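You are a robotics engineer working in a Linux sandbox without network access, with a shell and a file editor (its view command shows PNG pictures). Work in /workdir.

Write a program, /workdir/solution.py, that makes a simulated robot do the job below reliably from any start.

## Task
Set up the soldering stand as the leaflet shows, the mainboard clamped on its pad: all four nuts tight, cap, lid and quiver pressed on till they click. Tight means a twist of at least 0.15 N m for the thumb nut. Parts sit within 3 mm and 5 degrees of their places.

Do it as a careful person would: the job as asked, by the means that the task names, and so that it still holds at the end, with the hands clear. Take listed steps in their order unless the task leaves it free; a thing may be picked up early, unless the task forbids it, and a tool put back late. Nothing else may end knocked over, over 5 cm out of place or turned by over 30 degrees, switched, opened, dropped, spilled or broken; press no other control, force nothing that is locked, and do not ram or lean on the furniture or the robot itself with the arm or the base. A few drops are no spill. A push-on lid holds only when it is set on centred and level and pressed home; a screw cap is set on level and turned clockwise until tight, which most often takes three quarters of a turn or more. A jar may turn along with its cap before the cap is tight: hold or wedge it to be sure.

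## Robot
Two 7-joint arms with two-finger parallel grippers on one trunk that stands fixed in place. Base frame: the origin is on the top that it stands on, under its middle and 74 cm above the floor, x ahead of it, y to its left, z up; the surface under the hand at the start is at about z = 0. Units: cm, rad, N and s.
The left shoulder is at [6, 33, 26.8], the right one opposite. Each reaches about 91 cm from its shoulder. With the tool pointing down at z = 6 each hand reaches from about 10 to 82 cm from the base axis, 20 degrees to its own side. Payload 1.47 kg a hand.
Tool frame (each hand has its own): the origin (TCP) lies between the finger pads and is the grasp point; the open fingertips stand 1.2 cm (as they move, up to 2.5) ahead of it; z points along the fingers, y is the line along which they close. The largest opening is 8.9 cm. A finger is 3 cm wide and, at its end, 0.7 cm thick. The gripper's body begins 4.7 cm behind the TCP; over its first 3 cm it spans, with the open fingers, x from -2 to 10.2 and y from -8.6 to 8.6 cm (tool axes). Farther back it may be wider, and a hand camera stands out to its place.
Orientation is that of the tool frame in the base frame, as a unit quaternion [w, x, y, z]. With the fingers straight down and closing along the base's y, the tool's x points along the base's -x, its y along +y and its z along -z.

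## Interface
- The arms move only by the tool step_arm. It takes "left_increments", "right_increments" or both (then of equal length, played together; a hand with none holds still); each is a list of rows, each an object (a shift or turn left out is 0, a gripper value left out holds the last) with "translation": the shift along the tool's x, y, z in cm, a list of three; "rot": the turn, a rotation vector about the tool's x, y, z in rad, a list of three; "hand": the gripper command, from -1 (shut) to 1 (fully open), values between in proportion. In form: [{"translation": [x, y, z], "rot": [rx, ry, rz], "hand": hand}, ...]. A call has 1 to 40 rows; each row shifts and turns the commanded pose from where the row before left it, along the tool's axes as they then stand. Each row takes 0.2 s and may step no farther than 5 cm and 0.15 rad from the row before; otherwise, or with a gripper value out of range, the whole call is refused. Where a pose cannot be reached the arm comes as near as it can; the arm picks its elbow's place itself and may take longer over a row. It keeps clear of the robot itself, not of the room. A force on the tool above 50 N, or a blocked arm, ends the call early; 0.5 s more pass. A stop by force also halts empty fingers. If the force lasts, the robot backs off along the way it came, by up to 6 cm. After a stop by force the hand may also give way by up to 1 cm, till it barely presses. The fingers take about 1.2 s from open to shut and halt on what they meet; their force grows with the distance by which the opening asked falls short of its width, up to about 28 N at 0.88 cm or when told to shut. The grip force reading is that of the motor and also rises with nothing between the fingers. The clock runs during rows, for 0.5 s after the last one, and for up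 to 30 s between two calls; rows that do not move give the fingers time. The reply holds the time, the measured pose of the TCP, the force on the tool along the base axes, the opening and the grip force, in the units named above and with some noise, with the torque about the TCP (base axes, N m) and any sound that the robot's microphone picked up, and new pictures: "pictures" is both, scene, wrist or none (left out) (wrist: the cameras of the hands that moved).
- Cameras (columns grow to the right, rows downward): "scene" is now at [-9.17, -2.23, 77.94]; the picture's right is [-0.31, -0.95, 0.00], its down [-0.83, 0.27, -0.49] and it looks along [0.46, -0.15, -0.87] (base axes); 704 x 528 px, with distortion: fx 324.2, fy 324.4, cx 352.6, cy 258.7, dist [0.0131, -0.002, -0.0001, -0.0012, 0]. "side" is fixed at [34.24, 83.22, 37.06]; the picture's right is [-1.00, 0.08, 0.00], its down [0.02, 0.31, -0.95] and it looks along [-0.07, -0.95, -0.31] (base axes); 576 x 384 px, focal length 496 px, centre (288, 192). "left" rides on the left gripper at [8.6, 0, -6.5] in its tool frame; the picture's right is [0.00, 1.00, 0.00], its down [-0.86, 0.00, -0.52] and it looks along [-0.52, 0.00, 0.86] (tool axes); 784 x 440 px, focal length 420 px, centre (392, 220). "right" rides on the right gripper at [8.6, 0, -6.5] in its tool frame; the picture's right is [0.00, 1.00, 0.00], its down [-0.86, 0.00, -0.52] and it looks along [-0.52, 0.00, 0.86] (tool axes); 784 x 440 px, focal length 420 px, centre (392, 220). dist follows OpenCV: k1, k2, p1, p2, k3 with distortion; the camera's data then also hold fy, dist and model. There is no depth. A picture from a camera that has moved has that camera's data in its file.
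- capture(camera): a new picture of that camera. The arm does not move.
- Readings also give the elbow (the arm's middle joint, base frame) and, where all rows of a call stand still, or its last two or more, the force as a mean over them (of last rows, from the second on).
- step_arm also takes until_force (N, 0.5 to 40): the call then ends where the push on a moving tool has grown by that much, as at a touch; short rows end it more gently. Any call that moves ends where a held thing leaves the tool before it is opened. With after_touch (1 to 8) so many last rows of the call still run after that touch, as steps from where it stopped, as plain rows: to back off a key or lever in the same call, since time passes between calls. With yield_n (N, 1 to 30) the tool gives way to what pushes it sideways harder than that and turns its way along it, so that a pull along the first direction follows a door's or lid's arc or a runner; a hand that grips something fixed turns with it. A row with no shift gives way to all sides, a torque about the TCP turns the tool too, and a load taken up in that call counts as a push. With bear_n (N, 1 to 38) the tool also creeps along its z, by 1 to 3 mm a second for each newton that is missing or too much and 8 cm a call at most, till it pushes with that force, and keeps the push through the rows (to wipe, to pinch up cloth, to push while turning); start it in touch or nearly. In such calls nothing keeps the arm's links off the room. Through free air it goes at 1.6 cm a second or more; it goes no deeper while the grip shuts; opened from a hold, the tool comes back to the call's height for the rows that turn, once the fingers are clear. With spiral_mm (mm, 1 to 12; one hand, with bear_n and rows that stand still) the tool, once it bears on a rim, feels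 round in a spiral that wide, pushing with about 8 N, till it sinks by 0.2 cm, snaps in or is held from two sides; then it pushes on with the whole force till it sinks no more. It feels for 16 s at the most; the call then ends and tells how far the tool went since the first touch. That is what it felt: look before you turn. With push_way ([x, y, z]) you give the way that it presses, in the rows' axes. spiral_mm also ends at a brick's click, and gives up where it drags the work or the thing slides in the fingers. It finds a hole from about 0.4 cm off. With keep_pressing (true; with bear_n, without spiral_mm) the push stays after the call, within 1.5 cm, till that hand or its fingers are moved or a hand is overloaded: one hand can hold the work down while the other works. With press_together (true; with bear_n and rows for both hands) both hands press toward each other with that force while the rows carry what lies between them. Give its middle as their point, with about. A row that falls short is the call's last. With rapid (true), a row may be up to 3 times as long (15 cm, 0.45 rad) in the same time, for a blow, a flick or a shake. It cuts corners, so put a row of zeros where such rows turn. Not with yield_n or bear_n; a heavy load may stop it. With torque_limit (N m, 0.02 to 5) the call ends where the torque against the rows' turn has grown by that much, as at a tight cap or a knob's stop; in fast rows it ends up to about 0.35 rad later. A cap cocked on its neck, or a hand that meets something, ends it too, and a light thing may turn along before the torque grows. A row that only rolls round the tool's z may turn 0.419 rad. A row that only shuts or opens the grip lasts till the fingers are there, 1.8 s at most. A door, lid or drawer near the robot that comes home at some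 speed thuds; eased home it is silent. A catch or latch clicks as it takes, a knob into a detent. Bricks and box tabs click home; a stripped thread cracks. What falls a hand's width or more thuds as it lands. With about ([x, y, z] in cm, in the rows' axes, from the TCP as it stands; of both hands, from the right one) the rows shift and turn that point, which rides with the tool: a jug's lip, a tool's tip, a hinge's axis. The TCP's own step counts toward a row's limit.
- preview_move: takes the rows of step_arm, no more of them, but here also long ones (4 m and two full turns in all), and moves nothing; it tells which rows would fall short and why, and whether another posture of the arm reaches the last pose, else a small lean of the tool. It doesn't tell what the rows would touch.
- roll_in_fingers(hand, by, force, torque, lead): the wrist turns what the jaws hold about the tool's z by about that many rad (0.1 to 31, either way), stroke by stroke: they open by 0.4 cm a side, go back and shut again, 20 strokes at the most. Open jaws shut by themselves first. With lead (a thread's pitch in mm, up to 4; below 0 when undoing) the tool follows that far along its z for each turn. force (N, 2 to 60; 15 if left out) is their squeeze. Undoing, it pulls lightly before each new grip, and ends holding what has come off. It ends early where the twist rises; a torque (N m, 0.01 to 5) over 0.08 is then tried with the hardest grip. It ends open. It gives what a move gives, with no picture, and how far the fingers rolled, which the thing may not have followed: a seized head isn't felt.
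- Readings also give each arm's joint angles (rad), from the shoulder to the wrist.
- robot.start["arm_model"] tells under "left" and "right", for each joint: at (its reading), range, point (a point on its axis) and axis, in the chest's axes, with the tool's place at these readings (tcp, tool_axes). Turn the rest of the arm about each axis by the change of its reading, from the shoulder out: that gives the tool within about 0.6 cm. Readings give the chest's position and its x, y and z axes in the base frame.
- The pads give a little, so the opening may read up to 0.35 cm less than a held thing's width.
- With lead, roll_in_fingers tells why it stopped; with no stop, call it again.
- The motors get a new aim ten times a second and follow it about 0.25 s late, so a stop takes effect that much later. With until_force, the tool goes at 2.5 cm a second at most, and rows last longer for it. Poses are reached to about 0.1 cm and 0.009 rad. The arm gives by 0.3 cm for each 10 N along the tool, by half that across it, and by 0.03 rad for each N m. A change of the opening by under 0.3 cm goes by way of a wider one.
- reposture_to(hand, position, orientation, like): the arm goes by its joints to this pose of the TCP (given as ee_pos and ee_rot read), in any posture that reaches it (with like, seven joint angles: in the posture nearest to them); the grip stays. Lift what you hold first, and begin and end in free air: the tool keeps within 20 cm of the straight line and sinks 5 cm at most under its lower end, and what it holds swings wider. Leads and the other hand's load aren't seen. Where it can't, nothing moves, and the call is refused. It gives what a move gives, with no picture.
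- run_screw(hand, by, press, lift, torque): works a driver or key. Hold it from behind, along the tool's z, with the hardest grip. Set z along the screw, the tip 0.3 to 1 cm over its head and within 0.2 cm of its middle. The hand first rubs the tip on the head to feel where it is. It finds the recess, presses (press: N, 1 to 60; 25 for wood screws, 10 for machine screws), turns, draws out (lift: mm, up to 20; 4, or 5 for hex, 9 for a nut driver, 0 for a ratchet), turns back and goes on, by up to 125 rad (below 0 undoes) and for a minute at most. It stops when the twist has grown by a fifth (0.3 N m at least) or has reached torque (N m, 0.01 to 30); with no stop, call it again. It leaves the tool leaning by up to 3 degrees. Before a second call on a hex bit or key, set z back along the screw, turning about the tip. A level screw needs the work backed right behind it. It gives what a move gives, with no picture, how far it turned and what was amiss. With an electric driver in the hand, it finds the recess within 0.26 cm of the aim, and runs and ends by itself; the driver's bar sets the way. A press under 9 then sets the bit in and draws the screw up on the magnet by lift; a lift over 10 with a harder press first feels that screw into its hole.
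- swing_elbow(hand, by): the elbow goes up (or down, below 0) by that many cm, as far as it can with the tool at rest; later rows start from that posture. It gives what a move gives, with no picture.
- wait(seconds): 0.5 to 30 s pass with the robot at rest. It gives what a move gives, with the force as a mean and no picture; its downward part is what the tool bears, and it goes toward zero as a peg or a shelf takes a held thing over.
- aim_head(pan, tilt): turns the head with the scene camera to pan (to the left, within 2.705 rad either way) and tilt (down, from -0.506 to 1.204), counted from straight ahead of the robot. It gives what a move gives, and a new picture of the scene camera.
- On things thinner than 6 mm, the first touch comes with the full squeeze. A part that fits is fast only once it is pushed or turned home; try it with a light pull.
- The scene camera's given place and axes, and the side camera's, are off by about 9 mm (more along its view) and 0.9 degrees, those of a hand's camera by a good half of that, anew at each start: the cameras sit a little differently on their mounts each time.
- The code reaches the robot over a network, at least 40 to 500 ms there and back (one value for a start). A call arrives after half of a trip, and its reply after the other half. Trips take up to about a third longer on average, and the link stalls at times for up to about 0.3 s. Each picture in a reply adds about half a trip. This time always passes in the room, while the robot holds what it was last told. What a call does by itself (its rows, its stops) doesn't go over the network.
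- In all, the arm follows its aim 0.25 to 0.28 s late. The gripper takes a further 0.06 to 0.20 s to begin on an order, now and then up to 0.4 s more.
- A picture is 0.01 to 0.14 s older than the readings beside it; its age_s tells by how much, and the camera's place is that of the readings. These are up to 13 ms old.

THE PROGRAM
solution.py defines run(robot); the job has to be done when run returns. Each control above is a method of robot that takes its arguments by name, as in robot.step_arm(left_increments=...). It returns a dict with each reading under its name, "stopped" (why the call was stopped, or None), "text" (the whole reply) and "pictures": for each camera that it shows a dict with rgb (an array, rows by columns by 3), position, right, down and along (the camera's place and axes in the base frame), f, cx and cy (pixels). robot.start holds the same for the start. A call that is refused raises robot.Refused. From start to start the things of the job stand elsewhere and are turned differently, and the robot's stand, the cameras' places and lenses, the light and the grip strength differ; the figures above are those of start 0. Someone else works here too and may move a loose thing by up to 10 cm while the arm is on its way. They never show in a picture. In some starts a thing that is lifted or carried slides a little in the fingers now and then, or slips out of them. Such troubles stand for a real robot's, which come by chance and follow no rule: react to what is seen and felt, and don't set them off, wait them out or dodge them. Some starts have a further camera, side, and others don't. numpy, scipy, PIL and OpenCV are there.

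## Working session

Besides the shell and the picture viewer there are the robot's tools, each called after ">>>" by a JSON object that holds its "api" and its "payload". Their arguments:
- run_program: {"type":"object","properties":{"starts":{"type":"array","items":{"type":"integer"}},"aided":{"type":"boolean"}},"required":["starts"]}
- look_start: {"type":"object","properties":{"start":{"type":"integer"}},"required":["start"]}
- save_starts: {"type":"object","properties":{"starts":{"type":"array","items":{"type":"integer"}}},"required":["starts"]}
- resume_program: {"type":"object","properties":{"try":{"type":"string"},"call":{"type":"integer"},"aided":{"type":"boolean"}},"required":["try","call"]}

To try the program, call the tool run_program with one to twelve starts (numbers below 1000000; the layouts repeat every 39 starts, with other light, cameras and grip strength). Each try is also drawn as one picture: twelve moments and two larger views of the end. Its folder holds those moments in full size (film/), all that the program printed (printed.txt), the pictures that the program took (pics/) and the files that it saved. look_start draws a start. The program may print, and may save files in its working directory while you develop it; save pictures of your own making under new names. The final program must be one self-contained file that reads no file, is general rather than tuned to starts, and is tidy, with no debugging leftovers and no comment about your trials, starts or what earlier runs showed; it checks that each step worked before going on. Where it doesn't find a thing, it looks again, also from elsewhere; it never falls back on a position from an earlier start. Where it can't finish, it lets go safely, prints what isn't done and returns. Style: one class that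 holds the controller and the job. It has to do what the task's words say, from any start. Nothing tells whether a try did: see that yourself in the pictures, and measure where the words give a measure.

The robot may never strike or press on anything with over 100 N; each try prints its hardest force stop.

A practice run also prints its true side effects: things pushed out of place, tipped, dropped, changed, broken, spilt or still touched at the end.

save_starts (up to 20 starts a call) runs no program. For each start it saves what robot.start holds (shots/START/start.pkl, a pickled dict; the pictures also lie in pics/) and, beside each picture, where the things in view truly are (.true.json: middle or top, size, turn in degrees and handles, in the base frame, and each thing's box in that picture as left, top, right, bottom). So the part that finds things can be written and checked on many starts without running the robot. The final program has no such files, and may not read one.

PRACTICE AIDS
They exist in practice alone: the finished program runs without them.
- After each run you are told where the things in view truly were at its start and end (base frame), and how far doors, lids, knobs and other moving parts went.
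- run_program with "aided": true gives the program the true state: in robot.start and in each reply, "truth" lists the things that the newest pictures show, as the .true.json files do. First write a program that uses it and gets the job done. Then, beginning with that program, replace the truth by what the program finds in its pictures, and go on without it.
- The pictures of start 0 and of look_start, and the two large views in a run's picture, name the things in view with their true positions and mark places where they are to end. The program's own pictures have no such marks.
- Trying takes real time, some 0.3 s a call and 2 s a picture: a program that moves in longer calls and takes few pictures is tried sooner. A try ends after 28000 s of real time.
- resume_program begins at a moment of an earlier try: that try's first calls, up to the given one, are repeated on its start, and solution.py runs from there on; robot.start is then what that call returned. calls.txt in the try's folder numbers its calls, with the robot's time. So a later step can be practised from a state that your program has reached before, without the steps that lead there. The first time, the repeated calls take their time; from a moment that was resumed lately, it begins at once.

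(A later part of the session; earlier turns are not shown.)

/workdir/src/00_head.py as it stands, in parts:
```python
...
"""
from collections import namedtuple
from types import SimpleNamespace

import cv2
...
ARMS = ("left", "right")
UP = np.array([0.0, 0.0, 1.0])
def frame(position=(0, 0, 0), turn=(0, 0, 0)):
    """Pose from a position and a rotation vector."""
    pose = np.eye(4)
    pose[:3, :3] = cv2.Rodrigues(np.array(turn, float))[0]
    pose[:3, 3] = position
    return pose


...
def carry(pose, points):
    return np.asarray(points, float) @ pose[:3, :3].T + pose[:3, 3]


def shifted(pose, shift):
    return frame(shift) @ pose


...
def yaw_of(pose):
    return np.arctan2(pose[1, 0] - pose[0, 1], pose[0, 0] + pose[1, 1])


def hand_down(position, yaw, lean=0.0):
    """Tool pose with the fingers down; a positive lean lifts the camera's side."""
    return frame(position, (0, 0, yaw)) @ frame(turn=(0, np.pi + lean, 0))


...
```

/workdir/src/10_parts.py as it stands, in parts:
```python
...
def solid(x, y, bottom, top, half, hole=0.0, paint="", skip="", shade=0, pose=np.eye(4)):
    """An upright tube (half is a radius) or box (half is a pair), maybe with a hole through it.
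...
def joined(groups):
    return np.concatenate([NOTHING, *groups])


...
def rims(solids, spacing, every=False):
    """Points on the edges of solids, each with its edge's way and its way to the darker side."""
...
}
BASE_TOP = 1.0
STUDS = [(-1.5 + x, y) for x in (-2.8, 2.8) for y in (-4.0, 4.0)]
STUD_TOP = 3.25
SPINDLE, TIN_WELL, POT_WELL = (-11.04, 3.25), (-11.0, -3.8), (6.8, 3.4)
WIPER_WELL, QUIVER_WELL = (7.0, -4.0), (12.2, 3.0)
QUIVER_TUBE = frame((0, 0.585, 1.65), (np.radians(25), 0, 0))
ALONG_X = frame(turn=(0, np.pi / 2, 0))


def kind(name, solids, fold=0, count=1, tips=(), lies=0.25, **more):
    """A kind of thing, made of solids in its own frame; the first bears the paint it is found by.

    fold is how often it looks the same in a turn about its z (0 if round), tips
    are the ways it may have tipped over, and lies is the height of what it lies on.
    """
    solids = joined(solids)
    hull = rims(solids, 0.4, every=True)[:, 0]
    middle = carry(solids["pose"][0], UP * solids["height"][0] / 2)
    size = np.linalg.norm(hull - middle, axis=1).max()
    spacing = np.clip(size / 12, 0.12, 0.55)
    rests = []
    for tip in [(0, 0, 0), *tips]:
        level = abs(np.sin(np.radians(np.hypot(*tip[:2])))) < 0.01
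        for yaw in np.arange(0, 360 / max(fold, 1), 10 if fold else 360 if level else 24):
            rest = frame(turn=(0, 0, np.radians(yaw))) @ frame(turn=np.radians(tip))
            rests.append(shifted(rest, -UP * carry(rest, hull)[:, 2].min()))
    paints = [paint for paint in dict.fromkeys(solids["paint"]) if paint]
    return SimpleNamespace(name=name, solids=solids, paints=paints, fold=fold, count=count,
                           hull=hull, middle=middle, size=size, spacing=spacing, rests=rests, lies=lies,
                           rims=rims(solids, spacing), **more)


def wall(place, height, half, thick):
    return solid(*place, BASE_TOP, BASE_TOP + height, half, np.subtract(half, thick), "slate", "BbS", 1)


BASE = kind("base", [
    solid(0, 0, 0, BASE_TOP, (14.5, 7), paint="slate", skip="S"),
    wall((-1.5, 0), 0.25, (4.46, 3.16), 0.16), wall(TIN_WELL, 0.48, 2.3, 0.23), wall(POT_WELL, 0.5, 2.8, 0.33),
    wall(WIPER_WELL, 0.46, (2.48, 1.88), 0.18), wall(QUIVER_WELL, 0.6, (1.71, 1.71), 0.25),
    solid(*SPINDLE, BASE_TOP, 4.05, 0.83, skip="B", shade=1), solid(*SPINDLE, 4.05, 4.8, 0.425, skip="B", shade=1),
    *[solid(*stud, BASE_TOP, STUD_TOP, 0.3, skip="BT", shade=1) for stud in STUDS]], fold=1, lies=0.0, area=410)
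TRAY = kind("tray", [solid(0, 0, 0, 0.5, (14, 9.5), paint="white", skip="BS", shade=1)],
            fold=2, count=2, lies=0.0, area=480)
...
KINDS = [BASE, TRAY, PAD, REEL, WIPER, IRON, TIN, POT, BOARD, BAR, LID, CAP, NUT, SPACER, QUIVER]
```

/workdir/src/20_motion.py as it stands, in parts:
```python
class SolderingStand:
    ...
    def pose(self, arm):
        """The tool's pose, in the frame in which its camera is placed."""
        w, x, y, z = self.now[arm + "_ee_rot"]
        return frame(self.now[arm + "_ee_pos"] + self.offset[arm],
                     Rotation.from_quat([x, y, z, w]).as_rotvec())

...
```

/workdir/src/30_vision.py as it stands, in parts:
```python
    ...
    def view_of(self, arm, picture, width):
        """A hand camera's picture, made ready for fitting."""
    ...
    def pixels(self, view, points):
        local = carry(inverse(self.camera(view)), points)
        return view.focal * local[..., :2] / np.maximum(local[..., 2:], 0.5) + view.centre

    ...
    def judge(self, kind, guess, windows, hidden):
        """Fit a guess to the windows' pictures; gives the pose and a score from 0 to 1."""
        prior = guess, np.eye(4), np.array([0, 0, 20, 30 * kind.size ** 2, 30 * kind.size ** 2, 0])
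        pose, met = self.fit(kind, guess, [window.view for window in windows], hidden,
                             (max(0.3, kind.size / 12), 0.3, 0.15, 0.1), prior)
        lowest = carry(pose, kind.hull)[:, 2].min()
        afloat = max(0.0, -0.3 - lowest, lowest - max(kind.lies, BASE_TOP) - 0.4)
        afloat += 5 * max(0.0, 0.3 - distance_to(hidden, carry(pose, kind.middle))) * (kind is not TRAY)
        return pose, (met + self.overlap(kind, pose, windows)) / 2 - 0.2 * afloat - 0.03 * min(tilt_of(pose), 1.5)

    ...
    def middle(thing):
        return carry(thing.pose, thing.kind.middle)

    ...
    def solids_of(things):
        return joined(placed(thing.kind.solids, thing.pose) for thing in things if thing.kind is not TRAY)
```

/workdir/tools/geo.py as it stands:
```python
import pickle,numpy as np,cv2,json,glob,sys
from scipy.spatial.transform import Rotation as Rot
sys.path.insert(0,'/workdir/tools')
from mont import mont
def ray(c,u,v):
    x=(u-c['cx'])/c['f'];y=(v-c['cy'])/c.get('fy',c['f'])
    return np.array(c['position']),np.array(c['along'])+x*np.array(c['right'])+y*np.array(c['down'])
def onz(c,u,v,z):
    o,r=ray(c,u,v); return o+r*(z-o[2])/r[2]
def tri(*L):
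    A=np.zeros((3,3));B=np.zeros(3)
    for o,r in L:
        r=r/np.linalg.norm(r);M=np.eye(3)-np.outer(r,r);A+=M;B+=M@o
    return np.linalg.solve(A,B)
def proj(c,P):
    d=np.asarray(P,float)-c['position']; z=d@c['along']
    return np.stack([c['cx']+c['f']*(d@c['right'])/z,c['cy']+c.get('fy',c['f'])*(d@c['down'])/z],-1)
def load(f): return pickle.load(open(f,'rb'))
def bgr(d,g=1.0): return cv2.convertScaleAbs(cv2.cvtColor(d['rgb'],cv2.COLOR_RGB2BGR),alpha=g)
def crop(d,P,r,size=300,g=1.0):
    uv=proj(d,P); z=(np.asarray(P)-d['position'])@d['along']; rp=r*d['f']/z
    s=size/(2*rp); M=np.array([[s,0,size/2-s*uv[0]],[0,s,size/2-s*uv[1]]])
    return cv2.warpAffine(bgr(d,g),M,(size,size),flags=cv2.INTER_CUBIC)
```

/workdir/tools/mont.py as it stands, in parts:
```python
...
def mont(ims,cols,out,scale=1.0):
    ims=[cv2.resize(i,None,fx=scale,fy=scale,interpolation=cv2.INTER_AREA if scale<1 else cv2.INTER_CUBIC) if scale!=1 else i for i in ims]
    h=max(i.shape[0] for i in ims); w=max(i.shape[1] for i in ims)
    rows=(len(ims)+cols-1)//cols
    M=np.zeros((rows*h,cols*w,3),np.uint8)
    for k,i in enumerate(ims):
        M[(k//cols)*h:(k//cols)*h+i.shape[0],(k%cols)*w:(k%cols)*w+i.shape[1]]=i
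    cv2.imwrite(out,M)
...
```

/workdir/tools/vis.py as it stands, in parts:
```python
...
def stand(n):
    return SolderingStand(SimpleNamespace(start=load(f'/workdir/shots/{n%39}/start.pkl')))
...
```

View /workdir/start0/pics/000_scene.png

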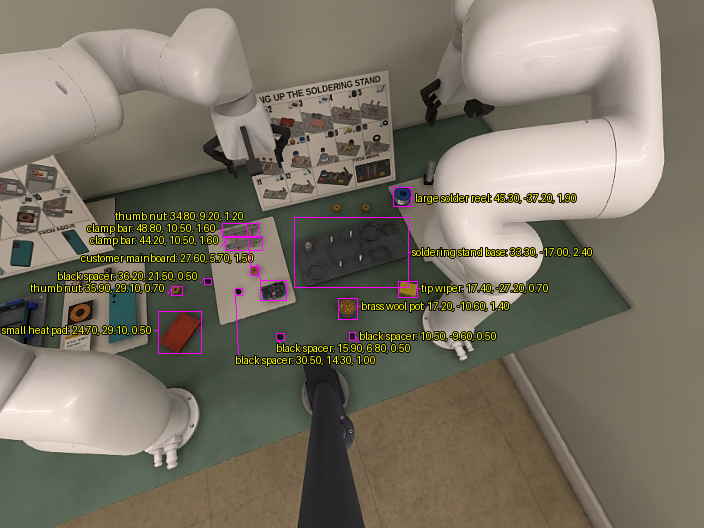

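```bash
cd /workdir && ls runs/004_start0 runs/009_start21 view | head -80; cat runs/009_start21/printed.txt | head -120
```

```text
runs/004_start0:
calls.txt
film
film.png
leaf0.pkl
leaf1.pkl
leaf2.pkl
leaf3.pkl
leaf4.pkl
leaf5.pkl
leaf6.pkl
leaf7.pkl
leaf8.pkl
leaf9.pkl
pics
printed.txt
solution.py

runs/009_start21:
calls.txt
film
film.png
looks.json
pics
printed.txt
solution.py
state0.pkl

view:
a.png
b.png
namespace(back=np.float64(76.5), right=np.float64(-55.0), easels=[(np.float64(55.0), np.float64(-13.0), np.float64(30.5)), (np.float64(55.0), np.float64(71.5), np.float64(109.5))])
namespace(back=np.float64(74.5), right=np.float64(-54.0), easels=[(np.float64(53.5), np.float64(-13.0), np.float64(28.5)), (np.float64(55.0), np.float64(71.5), np.float64(109.5))])
38.5     base [31.9  7.8 -0.3] 0 0.87
38.5     base [31.9  7.8 -0.3] 1 0.86
61.2 calibration [np.float64(0.86), np.float64(0.82), np.float64(0.83), np.float64(0.84), np.float64(0.86), np.float64(0.86)]
61.2 left mount [-0.34  0.37 -0.28] [ 0.0029  0.0059 -0.0013] base [31.917  7.996  0.027] [-0.002  -0.0013  1.5946] 0.84
84.8 calibration [np.float64(0.76), np.float64(0.79), np.float64(0.81), np.float64(0.84), np.float64(0.82), np.float64(0.81)]
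84.8 right mount [-0.55  0.1  -0.19] [ 0.0071 -0.0042 -0.005 ] base [31.903  8.059  0.019] [-0.0023 -0.0016  1.5934] 0.81
84.8     tray [37.4 35.4  0.1] 0 0.86
84.8     tray [ 34.7 -21.    0.1] 0 0.81
84.8     tray [81.3 61.7  0. ] 0 0.43
84.8     tray [73.5 29.1  0. ] 0 0.34
84.8     pad [21.6 45.1  0.3] 2 0.92
84.8     reel [45.3 -2.7  0.2] 1 0.91
84.8     wiper [ 34.8 -37.6  -0. ] 4 0.93
84.8     iron [ 34.1 -28.8   2.1] 0 0.62
84.8     tin [ 52.7 -17.5   0.1] 5 0.87
84.8     tin [ 29.7 -15.3   2.3] 91 0.66
84.8     tin [ 29.7 -15.3   2.2] 91 0.66
84.8     tin [34.2 36.7  2.2] 94 0.41
84.8     tin [33.6 27.8  1.9] 89 0.35
84.8     tin [31.5 48.4  2. ] 86 0.33
84.8     tin [29.9 51.7  2. ] 85 0.31
84.8     pot [ 29.7 -14.8   0.6] 1 0.92
84.8     pot [48.8 43.2 -0.4] 2 0.46
84.8     pot [46.3 42.6 -0. ] 1 0.44
84.8     pot [46.2 42.6 -0.2] 2 0.44
84.8     pot [31.2 27.1  0.4] 7 0.42
84.8     pot [29.6 47.2 -0. ] 3 0.31
84.8     pot [35.1 35.7  0.3] 2 0.29
84.8     pot [ 31.3 -31.4   0.1] 2 0.24
84.8     pot [30.3 52.1  0.2] 2 0.21
84.8     mainboard [27.6 30.6  1.5] 4 0.8
84.8     mainboard [16.6  2.5  1.4] 5 0.52
84.8     mainboard [ 18.1 -27.5   1.2] 1 0.44
84.8     mainboard [46.5 38.4  1.5] 3 0.4
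84.8     mainboard [47.  32.5  1.6] 4 0.4
84.8     mainboard [43.5 33.8  1.2] 0 0.38
84.8     mainboard [48.  37.4  1.5] 1 0.35
84.8     mainboard [ 11.6 -36.2   1.5] 2 0.24
84.8     mainboard [ 12.2 -36.1   1.5] 1 0.24
84.8     bar [44.3 35.4  1.3] 3 0.89
84.8     bar [48.9 35.4  1.3] 2 0.89
84.8     bar [44.3 35.4  1.3] 3 0.87
84.8     bar [44.3 35.9  1.2] 2 0.73
84.8     bar [48.9 35.9  1.3] 1 0.72
84.8     bar [ 16.3 -25.8   1.3] 0 0.32
84.8     bar [16.9 -0.3  1.4] 0 0.14
84.8     lid [16.2  2.5  0.2] 1 0.78
84.8     lid [ 18.6 -27.1   0.3] 2 0.31
84.8     lid [37.7  7.8  0.3] 1 0.26
84.8     lid [ 57.4 -26.5   0.2] 2 0.2
84.8     lid [ 18.4 -24.3   0. ] 1 0.19
84.8     lid [40.4 14.8  0.3] 1 0.17
84.8     cap [ 56.7 -27.6   0.2] 2 0.9
84.8     cap [ 19.3 -27.9  -0.2] 4 0.58
84.8     cap [39.1 14.   1.4] 89 0.49
84.8     cap [ 17.9 -27.    1.5] 97 0.49
84.8     cap [40.3  0.5  1.6] 94 0.38
84.8     cap [38.9  8.4  1.5] 86 0.38
84.8     cap [13.5 34.4  1.5] 88 0.31
84.8     cap [ 11.6 -34.2   0.4] 8 0.27
84.8     cap [ 11.6 -36.    1.5] 90 0.22
84.8     nut [30.3 47.7  0. ] 5 0.88
84.8     nut [34.2 35.5  0.6] 0 0.87
84.8     nut [28.7 52.7  0.1] 9 0.87
84.8     nut [24.5 31.9  0.7] 34 0.5
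84.8     nut [46.8 32.2  0.4] 39 0.38
84.8     nut [ 32.8 -12.    0.6] 84 0.37
84.8     nut [46.7 43.8 -0. ] 2 0.34
84.8     nut [46.8 39.   0.5] 41 0.33
84.8     spacer [ 5.1 18.9  0.1] 1 0.88
84.8     spacer [13.4 13.4  0.1] 1 0.86
84.8     spacer [20.8 36.8  0.1] 1 0.84
84.8     spacer [46.  14.5  0.1] 4 0.82
84.8     spacer [26.7 45.6  0.5] 79 0.49
84.8     spacer [ 20.  -28.2  -0. ] 6 0.45
84.8     spacer [39.9 13.8  0.9] 94 0.39
84.8     spacer [13.1 34.9  0.5] 42 0.37
84.8     spacer [40.2 -0.3  1. ] 94 0.36
84.8     spacer [11.8 37.2  0.5] 56 0.31
84.8     spacer [ 13.1 -35.    0.5] 48 0.3
84.8     spacer [ 12.4 -36.7   0.7] 53 0.25
84.8     quiver [ 19.1 -27.8   1.6] 79 0.64
84.8     quiver [ 18.9 -28.    0.3] 1 0.48
84.8     quiver [37.8 12.8  1.5] 79 0.36
84.8     quiver [12.9 33.3  0.5] 0 0.33
84.8     quiver [40.5  0.2  0.2] 4 0.32
84.8     quiver [40.4  7.5 -0.1] 3 0.31
84.8     quiver [ 12.1 -34.7   0.3] 2 0.28
84.8     quiver [ 12.1 -34.7   0.3] 2 0.28
84.8     quiver [10.4 37.1  0.1] 2 0.27
cpu 22.437081091
117.1 wiper 5 ['right', 'right'] [ 34.92 -37.6   -0.13] 1 103 0.87 survey [ 34.77 -37.63  -0.01] 0.93
129.5 iron 6 ['right', 'right'] [ 34.38 -28.72   2.07] 0 2 0.75 survey [ 34.11 -28.75   2.11] 0.62
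143.8 quiver 22 ['left', 'left'] [ 18.97 -27.92   1.33] 78 -118 0.65 survey [ 19.09 -27.82   1.55] 0.64
160.4 cap 13 ['right', 'right'] [ 56.73 -27.58  -0.12] 1 -2 0.84 survey [ 56.71 -27.56   0.23] 0.9
175.2 tin 7 ['right', 'right'] [ 52.63 -17.42   0.04] 3 -2 0.8 survey [ 52.68 -17.47   0.05] 0.87
191.1 pot 8 ['left', 'left'] [ 29.7  -14.87   0.52] 0 -20 0.88 survey [ 29.66 -14.82   0.61] 0.92
205.5 reel 4 ['right', 'right'] [45.28 -2.67  0.1 ] 1 -1 0.9 survey [45.31 -2.68  0.15] 0.91
217.3 lid 12 ['right', 'right'] [16.05  2.57 -0.07] 1 -2 0.69 survey [16.18  2.52  0.22] 0.78
224.0 refused it found no way there; nothing moved
232.8 spacer 19 ['right', 'left'] [13.31 13.57  0.15] 1 -32 0.73 survey [13.36 13.43  0.14] 0.86
243.0 spacer 21 ['left', 'left'] [45.97 14.43  0.16] 0 -23 0.81 survey [45.98 14.47  0.13] 0.82
247.6 refused it found no way there; nothing moved
263.1 spacer 18 ['right', 'left'] [ 5.11 19.06 -0.01] 2 0 0.72 survey [ 5.12 18.94  0.08] 0.88
273.9 mainboard 9 ['left', 'left'] [27.58 30.6   1.45] 1 -91 0.79 survey [27.57 30.57  1.51] 0.8
285.1 nut 17 ['left', 'left'] [23.25 32.12  1.18] 85 90 0.47 survey [24.54 31.94  0.72] 0.5
297.3 bar 10 ['left', 'left'] [44.21 35.42  1.3 ] 1 0 0.85 survey [44.26 35.42  1.34] 0.89
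309.0 bar 11 ['left', 'left'] [48.8  35.43  1.29] 3 0 0.9 survey [48.9  35.43  1.3 ] 0.89
320.6 nut 15 ['left', 'left'] [34.16 35.48  0.55] 1 -19 0.88 survey [34.22 35.48  0.62] 0.87
332.5 spacer 20 ['left', 'left'] [20.75 36.96  0.17] 1 38 0.79 survey [20.79 36.81  0.06] 0.84
343.1 pad 3 ['left', 'left'] [21.5  45.09  0.39] 5 170 0.94 survey [21.63 45.06  0.34] 0.92
352.6 nut 14 ['left', 'left'] [30.44 47.68  0.08] 2 -20 0.88 survey [30.31 47.7   0.05] 0.88
365.1 nut 16 ['left', 'left'] [28.81 52.74  0.02] 2 1 0.87 survey [28.66 52.67  0.13] 0.87
cpu 34.222565935
                                                                                                                                                                                                                                                                                                                                                                                                                                                                                                                                                                                                                                                                                                                                                                                                                                                                                                                                                                                                                                                                                                                                                                                                                                                                                                                                                                                                                                                                                                                                                                                                                                                                                                                                                                                                                                                                                                     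                                                                                                                                                                                                                                                                                                                                                                                                                                                                                                                                                                                                                                                                                                                                                                                                                                                                                                                                                                                                                                                                                                                                                                                                                   
```

```bash
cd /workdir && cat > /tmp/lf.py <<'E'
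import sys; sys.path.insert(0,'tools')
from geo import *
ims=[]
for i in range(10):
    d=load(f'runs/004_start0/leaf{i}.pkl'); 
    if 'rgb' not in d: print(d.keys()); 
    ims.append(cv2.resize(bgr(d),None,fx=.4,fy=.4,interpolation=cv2.INTER_AREA))
mont(ims,4,'view/a.png')
E
python3 /tmp/lf.py; cat tools/mont.py; head -c 1500 runs/009_start21/calls.txt
```

```text
import sys,cv2,numpy as np
def mont(ims,cols,out,scale=1.0):
    ims=[cv2.resize(i,None,fx=scale,fy=scale,interpolation=cv2.INTER_AREA if scale<1 else cv2.INTER_CUBIC) if scale!=1 else i for i in ims]
    h=max(i.shape[0] for i in ims); w=max(i.shape[1] for i in ims)
    rows=(len(ims)+cols-1)//cols
    M=np.zeros((rows*h,cols*w,3),np.uint8)
    for k,i in enumerate(ims):
        M[(k//cols)*h:(k//cols)*h+i.shape[0],(k%cols)*w:(k%cols)*w+i.shape[1]]=i
    cv2.imwrite(out,M)
if __name__=='__main__':
    out,cols,scale=sys.argv[1],int(sys.argv[2]),float(sys.argv[3])
    mont([cv2.imread(f) for f in sys.argv[4:]],cols,out,scale)
1 1.8 s reposture_to
2 4.3 s reposture_to
3 5.6 s aim_head
4 7.3 s aim_head
5 14.0 s reposture_to
6 14.7 s step_arm
7 16.1 s reposture_to
8 16.9 s step_arm
9 19.1 s reposture_to
10 20.6 s step_arm
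11 22.7 s reposture_to
12 28.3 s reposture_to
13 29.1 s step_arm
14 30.5 s reposture_to
15 31.2 s step_arm
16 33.3 s reposture_to
17 34.8 s step_arm
18 37.0 s reposture_to
19 38.5 s step_arm
20 41.4 s reposture_to
21 43.2 s reposture_to
22 44.0 s step_arm
23 46.0 s reposture_to
24 46.8 s step_arm
25 47.8 s step_arm
26 52.3 s reposture_to
27 53.0 s step_arm
28 55.0 s reposture_to
29 55.7 s step_arm
30 57.6 s reposture_to
31 58.3 s step_arm
32 60.5 s reposture_to
33 61.2 s step_arm
34 63.7 s reposture_to
35 65.8 s reposture_to
36 66.6 s step_arm
37 68.5 s reposture_to
38 69.3 s step_arm
39 72.3 s reposture_to
40 73.0 s step_arm
41 77.6 s reposture_to
42 78.4 s step_arm
43 81.0 s reposture_to
44 81.8 s step_arm
45 84.0 s reposture_to
46 84.8 s step_arm
47 109.8 s reposture_to
48 110.6 s step_arm
49 111.4 s step_arm
50 116.3 s reposture_to
51 117.1 s step_arm
52 118.0 s step_arm
53 123.0 s reposture_to
54 123.8 s step_arm
55 128.7 s reposture_to
56 129.5 s step_arm
57 132.0 s reposture_to
58 133.7 s reposture_to
59 135.2 s reposture_to
60 136.0 s step_arm
61 139.5 s reposture_to
62 143.1 s reposture_to
63 143.8 s step_arm
64 146.4 s reposture_to
65 148.0 s reposture_to
66 152.9 s reposture_to
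67 153.8 s step_arm
68 154.6 s step_arm
69 159.6 s reposture_to
70 160.4 s step_arm
71 161.3 s 
```

View /workdir/view/a.png

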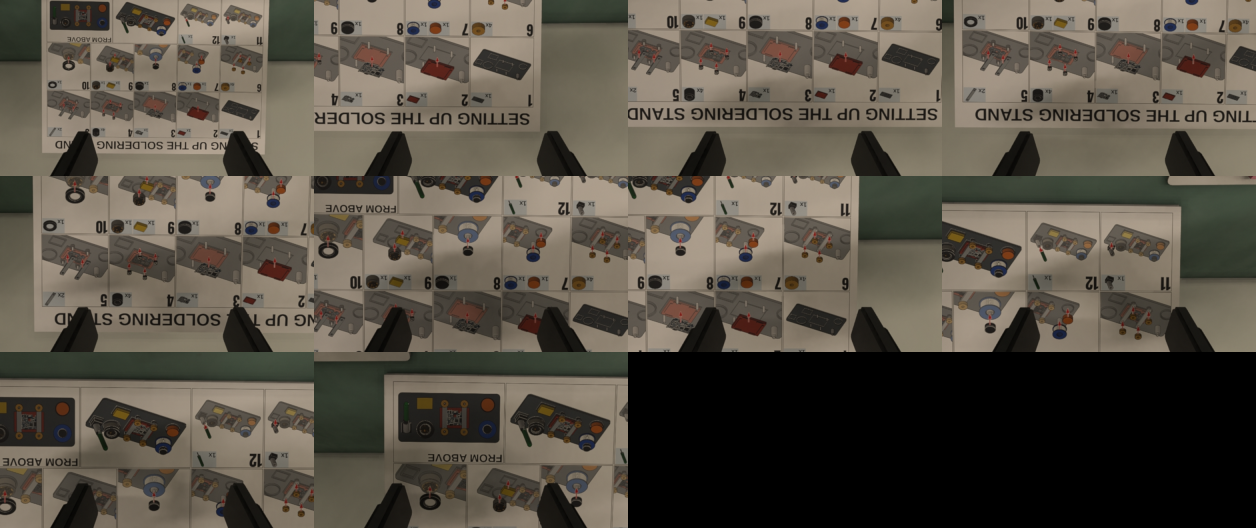

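```bash
cd /workdir && cat > /tmp/lf.py <<'E'
import sys; sys.path.insert(0,'tools')
from geo import *
d=load(f'runs/004_start0/leaf9.pkl')
im=bgr(d,1.8)[70:260,190:770][::-1,::-1]
cv2.imwrite('view/a.png',cv2.resize(im,None,fx=2,fy=2,interpolation=cv2.INTER_CUBIC))
E
python3 /tmp/lf.py
```

```text
(no output)
```

View /workdir/view/a.png

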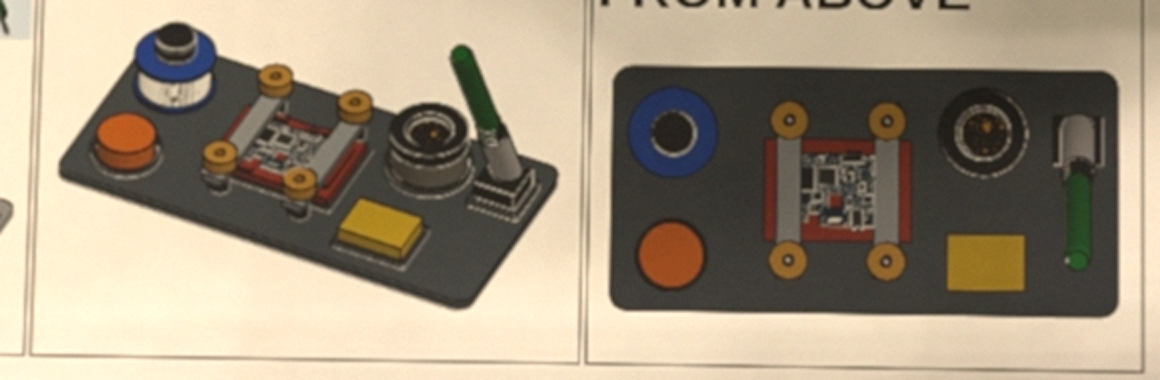

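```bash
cd /workdir && cat >> tools/vis.py <<'E'
import os
KIND={k.name:k for k in KINDS}
def restore(s,st):
    s.room=SimpleNamespace(**st['room']);s.mat=st['mat'];s.mount=st['mount'];s.tint=st['tint'];s.fixtures=st['fixtures'];s.offset=st['offset']
    s.calibrated=set(ARMS);s.things=[SimpleNamespace(**dict(t,kind=KIND[t['kind']])) for t in st['things'] if t['kind'] in KIND];s.base=s.things[0]
def replay(run,state='state0.pkl'):
    """stand with the run's saved state, and a function giving the i-th look as a view"""
    d=glob.glob(f'/workdir/runs/{run}*')[0];n=int(d.split('start')[-1]);s=stand(n);restore(s,load(f'{d}/{state}'))
    L=json.load(open(d+'/looks.json'));P=[f for f in sorted(glob.glob(d+'/pics/*.json')) if 'scene' not in f and 'side' not in f and 'true' not in f];C=[json.load(open(f)) for f in P]
    def view(i):
        l=L[i];k=min(range(len(P)),key=lambda k:np.abs(np.subtract(C[k]['position'],l['position'])).sum()+1e-4*abs(k-i));c=dict(C[k]);c['rgb']=cv2.imread(P[k][:-5]+'.png')[...,::-1].copy()
        v=s.view_of(l['arm'],c,l['width']);v.log=l;v.file=P[k][:-5]+'.png';return v
    return s,L,view
def plane(s,v,pose,hx,hy,z,k=20,g=1.3):
    X,Y=np.meshgrid(np.arange(-hx,hx,1/k),np.arange(hy,-hy,-1/k));P=carry(pose,np.stack([X,Y,X*0+z],-1))
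    return cv2.convertScaleAbs(cv2.remap(v.image[...,::-1].copy(),*np.float32(np.moveaxis(s.pixels(v,P),-1,0)),cv2.INTER_CUBIC),alpha=g)
E
cat > /tmp/t.py <<'E'
import sys; sys.path.insert(0,'tools')
from vis import *
s,L,view=replay('009')
print(open(glob.glob('runs/009_start21/pics/*left.json')[2]).read()[:400])
V=[view(i) for i in range(7)]
ims=[]
for t in s.things:
    if t.kind is TRAY:
        v=max(V,key=lambda v:-abs(s.pixels(v,s.middle(t))[1]-170));p=frame((*t.pose[:2,3],0),(0,0,yaw_of(t.pose)));print(p[:3,3],np.degrees(yaw_of(p)))
        im=plane(s,v,p,16,12,.5)
        for x in range(-15,16): cv2.line(im,(320+20*x,0),(320+20*x,10 if x%5 else 20),(0,255,255))
        for y in range(-11,12): cv2.line(im,(0,240+20*y),(10 if y%5 else 20,240+20*y),(0,255,255))
        ims.append(im)
mont(ims,2,'view/a.png')
E
python3 /tmp/t.py
```

```text
{"position": [46.94, 24.16, 19.37], "right": [0.9943, -0.1061, -0.0024], "down": [-0.0896, -0.851, 0.5176], "along": [-0.057, -0.5144, -0.8557], "f": 420.2, "cx": 392.0, "cy": 220.0, "age_s": 0.112}
[37.36 35.39  0.  ] -179.9017709594167
[ 34.66 -20.97   0.  ] 1.5437332576274665
```

View /workdir/view/a.png

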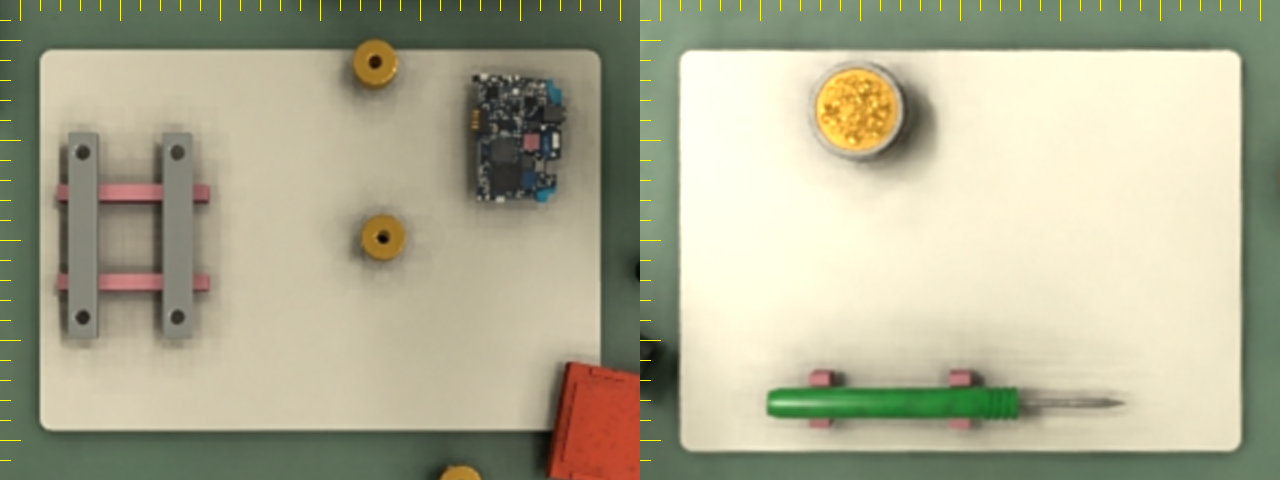

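```bash
cd /workdir && python3 - <<'E'
import re
p='src/10_parts.py';s=open(p).read()
a=s.index('def kind(name');b=s.index('def wall(')
s=s[:a]+'''Grip = namedtuple("Grip", "width height reaches spin leans offsets",
                  defaults=(0.0, (0, 10, -10, 20, -20, 30), (0.0, 0.7, -0.7)))
Grip.__doc__ = """How a part is held: across a width, at a height on its axis, the fingertips reaching so far
past that point; the fingers' turn about the axis, leans (degrees) and sideways offsets to choose from."""


def kind(name, solids, area, fold=0, count=1, tips=(0,), lies=0.25, grips=(), reversible=False, rack=()):
    """A kind of thing, made of solids in its own frame; the first bears the paint it is found by.

    area is that of this paint from above, fold how often the thing looks the same in a
    turn about its z (0 if round), tips are the ways it may have tipped over (degrees
    about x, or about x and y), and lies is the height of the tray or rack it lies on.
    """
    solids = joined(solids)
    hull = rims(solids, 0.4, every=True)[:, 0]
    middle = carry(solids["pose"][0], UP * solids["height"][0] / 2)
    size = np.linalg.norm(hull - middle, axis=1).max()
    spacing = np.clip(size / 12, 0.12, 0.55)
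    rests = []
    for tip in tips:
        tipped = frame(turn=np.radians(np.r_[tip, 0, 0][:3]))
        step = 10 if fold or size > 5 else 360 if abs(tipped[2, 2]) > 0.99 else 24
        for yaw in np.radians(np.arange(0, 360 / max(fold, 1), step)):
            rest = frame(turn=yaw * UP) @ tipped
            rests.append(shifted(rest, -UP * carry(rest, hull)[:, 2].min()))
    same = spins(fold or 24)
    if reversible:
        same = np.concatenate([same, same @ frame(2 * middle, (np.pi, 0, 0))])
    return SimpleNamespace(name=name, solids=solids, area=area, fold=fold, count=count, lies=lies, grips=grips,
                           reversible=reversible, rack=joined(rack), hull=hull, middle=middle, size=size,
                           spacing=spacing, rests=rests, same=same, rims=rims(solids, spacing),
                           paints=[paint for paint in dict.fromkeys(solids["paint"]) if paint])


'''+s[b:]
a=s.index('TRAY = kind(')
s=s[:a]+'''TRAYS = [kind("tray", [solid(0, 0, 0, TRAY_TOP, (14, half), paint="white", skip="BS", shade=1)],
              area=500, fold=2, lies=0.0) for half in (9.5, 10.0)]
PAD = kind("pad", [
    solid(0, 0, 0, 0.75, (4.2, 2.9), paint="red", skip="BS"),
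    *[solid(x, 0, 0.75, 1.0, (0.25, 1.96), paint="red", skip="TBS") for x in (-3.53, 3.53)],
    *[solid(x, y, 0.75, 1.0, (0.83, 0.18), paint="red", skip="TBS") for x in (-2.34, 2.34) for y in (-2.61, 2.61)]],
    area=50, fold=2, grips=[Grip(5.8, 0.6, (0.4, 0.3, 0.15))])
BOARD = kind("mainboard", [
    solid(0, 0, -0.2, -0.05, (2.98, 2.07), paint="board", skip="BS", shade=-1),
    solid(-0.13, -0.66, -0.05, 0.05, (0.4, 0.38), skip="BS", shade=1),
    solid(-0.6, 0.72, -0.05, 0.05, (0.55, 0.55), skip="BS"),
    solid(-1.92, 0.57, -0.05, 0.05, (0.66, 0.74), skip="BS")],
    area=24, fold=1, lies=1.3, grips=[Grip(4.3, -0.1, (0.35, 0.2, 0.05), spin) for spin in (0, np.pi)],
    rack=[solid(0, 0, -1.0, -0.2, (2.0, 1.2))])
BAR = kind("bar", [
    solid(0, 0, 0, 0.5, (0.68, 5.0), paint="grey", skip="S"),
    *[solid(0, y, 0.48, 0.5, 0.38, skip="BS", shade=-1) for y in (-4, 4)]],
    area=14, fold=2, count=2, lies=1.3, reversible=True, grips=[Grip(1.36, 0.25, (0.45, 0.15), np.pi / 2)],
    rack=[solid(0, y, -0.8, 0, (3.5, 0.4)) for y in (-2.1, 2.1)])
SPACER = kind("spacer", [solid(0, 0, 0, 1.05, 0.7, 0.34, "black", "b", (0, 1))],
              area=1.8, count=4, tips=(0, 90), reversible=True, grips=[Grip(1.4, 0.6, (0.45, 0.3, 0.0))])
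NUT = kind("nut", [
    solid(0, 0, 0.4, 1.3, 1.08, 0.31, "gold", "b", (0, 1)), solid(0, 0, 0, 0.4, 0.65, 0.31, "gold", "Tt")],
    area=3.8, count=4, tips=(0, 40, 90, 180), grips=[Grip(2.16, 0.85, (0.55, 0.25), 0.0, (0,), (0.0,))])
TIN = kind("tin", [solid(0, 0, 0, 1.7, 1.9, paint="orange"), solid(0, 0, 1.69, 1.71, 1.55, 0, "white", "BS", 1)],
           area=12, tips=(0, 90), grips=[Grip(3.8, 1.2, (0.55, 0.3))])
REEL = kind("reel", [
    solid(0, 0, 2.55, 2.7, 2.62, 0.96, "blue", "bB"), solid(0, 0, 0, 0.15, 2.62, 0.96, "blue", "tbT"),
    solid(0, 0, 0.15, 2.55, 2.27, 0.96, skip="TBtb")],
    area=22, tips=(0, 90), reversible=True, grips=[Grip(5.24, 1.6, (1.3, 0.8, 0.2))])
CAP = kind("cap", [solid(0, 0, 0, 1.2, 1.28, paint="black")], area=5.8, tips=(0, 90), grips=[Grip(2.56, 0.7, (0.5, 0.1))])
WIPER = kind("wiper", [solid(0, 0, 0, 1.4, (2.2, 1.6), paint="yellow")], area=15.5, fold=2,
             grips=[Grip(3.2, 1.0, (0.45, 0.3)), Grip(4.4, 1.0, (0.45, 0.3), np.pi / 2)])
POT = kind("pot", [
    solid(0, 0, 1.9, 2.2, 1.9, paint="gold", skip="TBS"), solid(0, 0, 0, 2.1, 2.4, 1.93, skip="tb"),
    solid(0, 0, 2.1, 2.8, 2.16, 1.93, skip="Bb")], area=10, grips=[Grip(4.8, 1.5, (0.8, 0.4))])
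LID = kind("lid", [solid(0, 0, 0.9, 1.1, 2.49, 1.35, "black", "BSb"), solid(0, 0, 0, 1.1, 2.49, 2.2, "black", "Ttb")],
           area=19, tips=(0, 180), grips=[Grip(4.98, 0.7, (0.5, 0.1))])
QUIVER = kind("quiver", [
    solid(0, 0, 0, 1.62, (1.37, 1.37), paint="black"), solid(0, 0, -0.4, 5.57, 0.95, 0.55, skip="Bb", pose=QUIVER_TUBE)],
    area=4, fold=1, tips=(0, 79, -90, (0, 90), (0, -90)),
    grips=[Grip(2.74, 1.2, (0.5, 0.3), spin) for spin in (np.pi / 2, -np.pi / 2)])
IRON = kind("iron", [solid(0, 0, 5.05, 17.3, 0.76, paint="green"), solid(0, 0, 0.2, 5.05, 0.18, skip="TB")],
            area=18, tips=(90,), lies=1.35, grips=[Grip(1.5, 11.3, (1.0, 0.6), 0.0, (-35, -45, 35, 45, -60, 60, 75, 90, 105), (0.0,))],
            rack=[solid(0, 0, z - 0.5, z + 0.5, 1.4) for z in (8.0, 14.7)])
# The order in which they are looked for: what is found hides its own pixels from the later ones.
KINDS = [BASE, *TRAYS, PAD, REEL, WIPER, IRON, TIN, POT, BOARD, BAR, LID, CAP, NUT, SPACER, QUIVER]

Seat = namedtuple("Seat", "kind pose entry drop fix", defaults=(0.0, None))
Seat.__doc__ = """A part's place on the base: how far above it the part begins to go in, from how far
above it may be let go, and what fastens it."""
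QUIVER_SEAT = frame((*QUIVER_WELL, BASE_TOP))
SEATS = [
    Seat(PAD, frame((-1.5, 0, BASE_TOP)), 0.25, 0.15),
    Seat(BOARD, frame((-1.5, 0, 1.95)), 0.25, 0.25),
    *[Seat(SPACER, frame((*stud, BASE_TOP)), STUD_TOP - BASE_TOP, 0.1) for stud in STUDS],
    *[Seat(BAR, frame((x, 0, 2.05)), STUD_TOP - 2.05, 0.4) for x, _ in STUDS[::2]],
    *[Seat(NUT, frame((*stud, 2.55)), STUD_TOP - 2.55, fix="screw") for stud in STUDS],
    Seat(TIN, frame((*TIN_WELL, BASE_TOP)), 0.48),
    Seat(REEL, frame((*SPINDLE, BASE_TOP)), 3.8),
    Seat(CAP, frame((*SPINDLE, 4.05)), 0.75, fix="click"),
    Seat(WIPER, frame((*WIPER_WELL, BASE_TOP)), 0.46),
    Seat(POT, frame((*POT_WELL, BASE_TOP)), 0.5),
    Seat(LID, frame((*POT_WELL, 3.1)), 0.7, fix="click"),
    Seat(QUIVER, QUIVER_SEAT, 0.6, fix="click"),
    Seat(IRON, QUIVER_SEAT @ QUIVER_TUBE @ frame((0, 0, 0.52)), 5.05),
]
'''
s=s.replace('''fold=1, lies=0.0, area=410)''','''area=410, fold=1, lies=0.0)''').replace('BASE_TOP = 1.0\n','BASE_TOP, TRAY_TOP = 1.0, 0.5\n').replace('ALONG_X = frame(turn=(0, np.pi / 2, 0))\n','')
open(p,'w').write(s)
p='src/00_head.py';s=open(p).read()
s=s.replace('''def hand_down(''','''def spins(count):
    """So many even turns about z."""
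    return np.array([frame(turn=2 * np.pi * k / count * UP) for k in range(count)])


def hand_down(''')
s=s.replace('from collections import namedtuple\n','from collections import namedtuple\nfrom itertools import product\n')
open(p,'w').write(s)
p='src/30_vision.py';s=open(p).read()
s=s.replace('(kind is not TRAY)','(kind not in TRAYS)').replace('if thing.kind is not TRAY)','if thing.kind not in TRAYS)')
open(p,'w').write(s)
E
grep -n TRAY src/30_vision.py src/40_survey.py
```

```text
src/30_vision.py:229:        afloat += 5 * max(0.0, 0.3 - distance_to(hidden, carry(pose, kind.middle))) * (kind not in TRAYS)
src/30_vision.py:291:            apart = self.room_gap(carry(pose, kind.hull)).min() > -1.5 and all(np.linalg.norm(carry(pose, kind.middle) - self.middle(thing)) > 1.1 + (kind is TRAY) * 12
src/30_vision.py:303:        return joined(placed(thing.kind.solids, thing.pose) for thing in things if thing.kind not in TRAYS)
```

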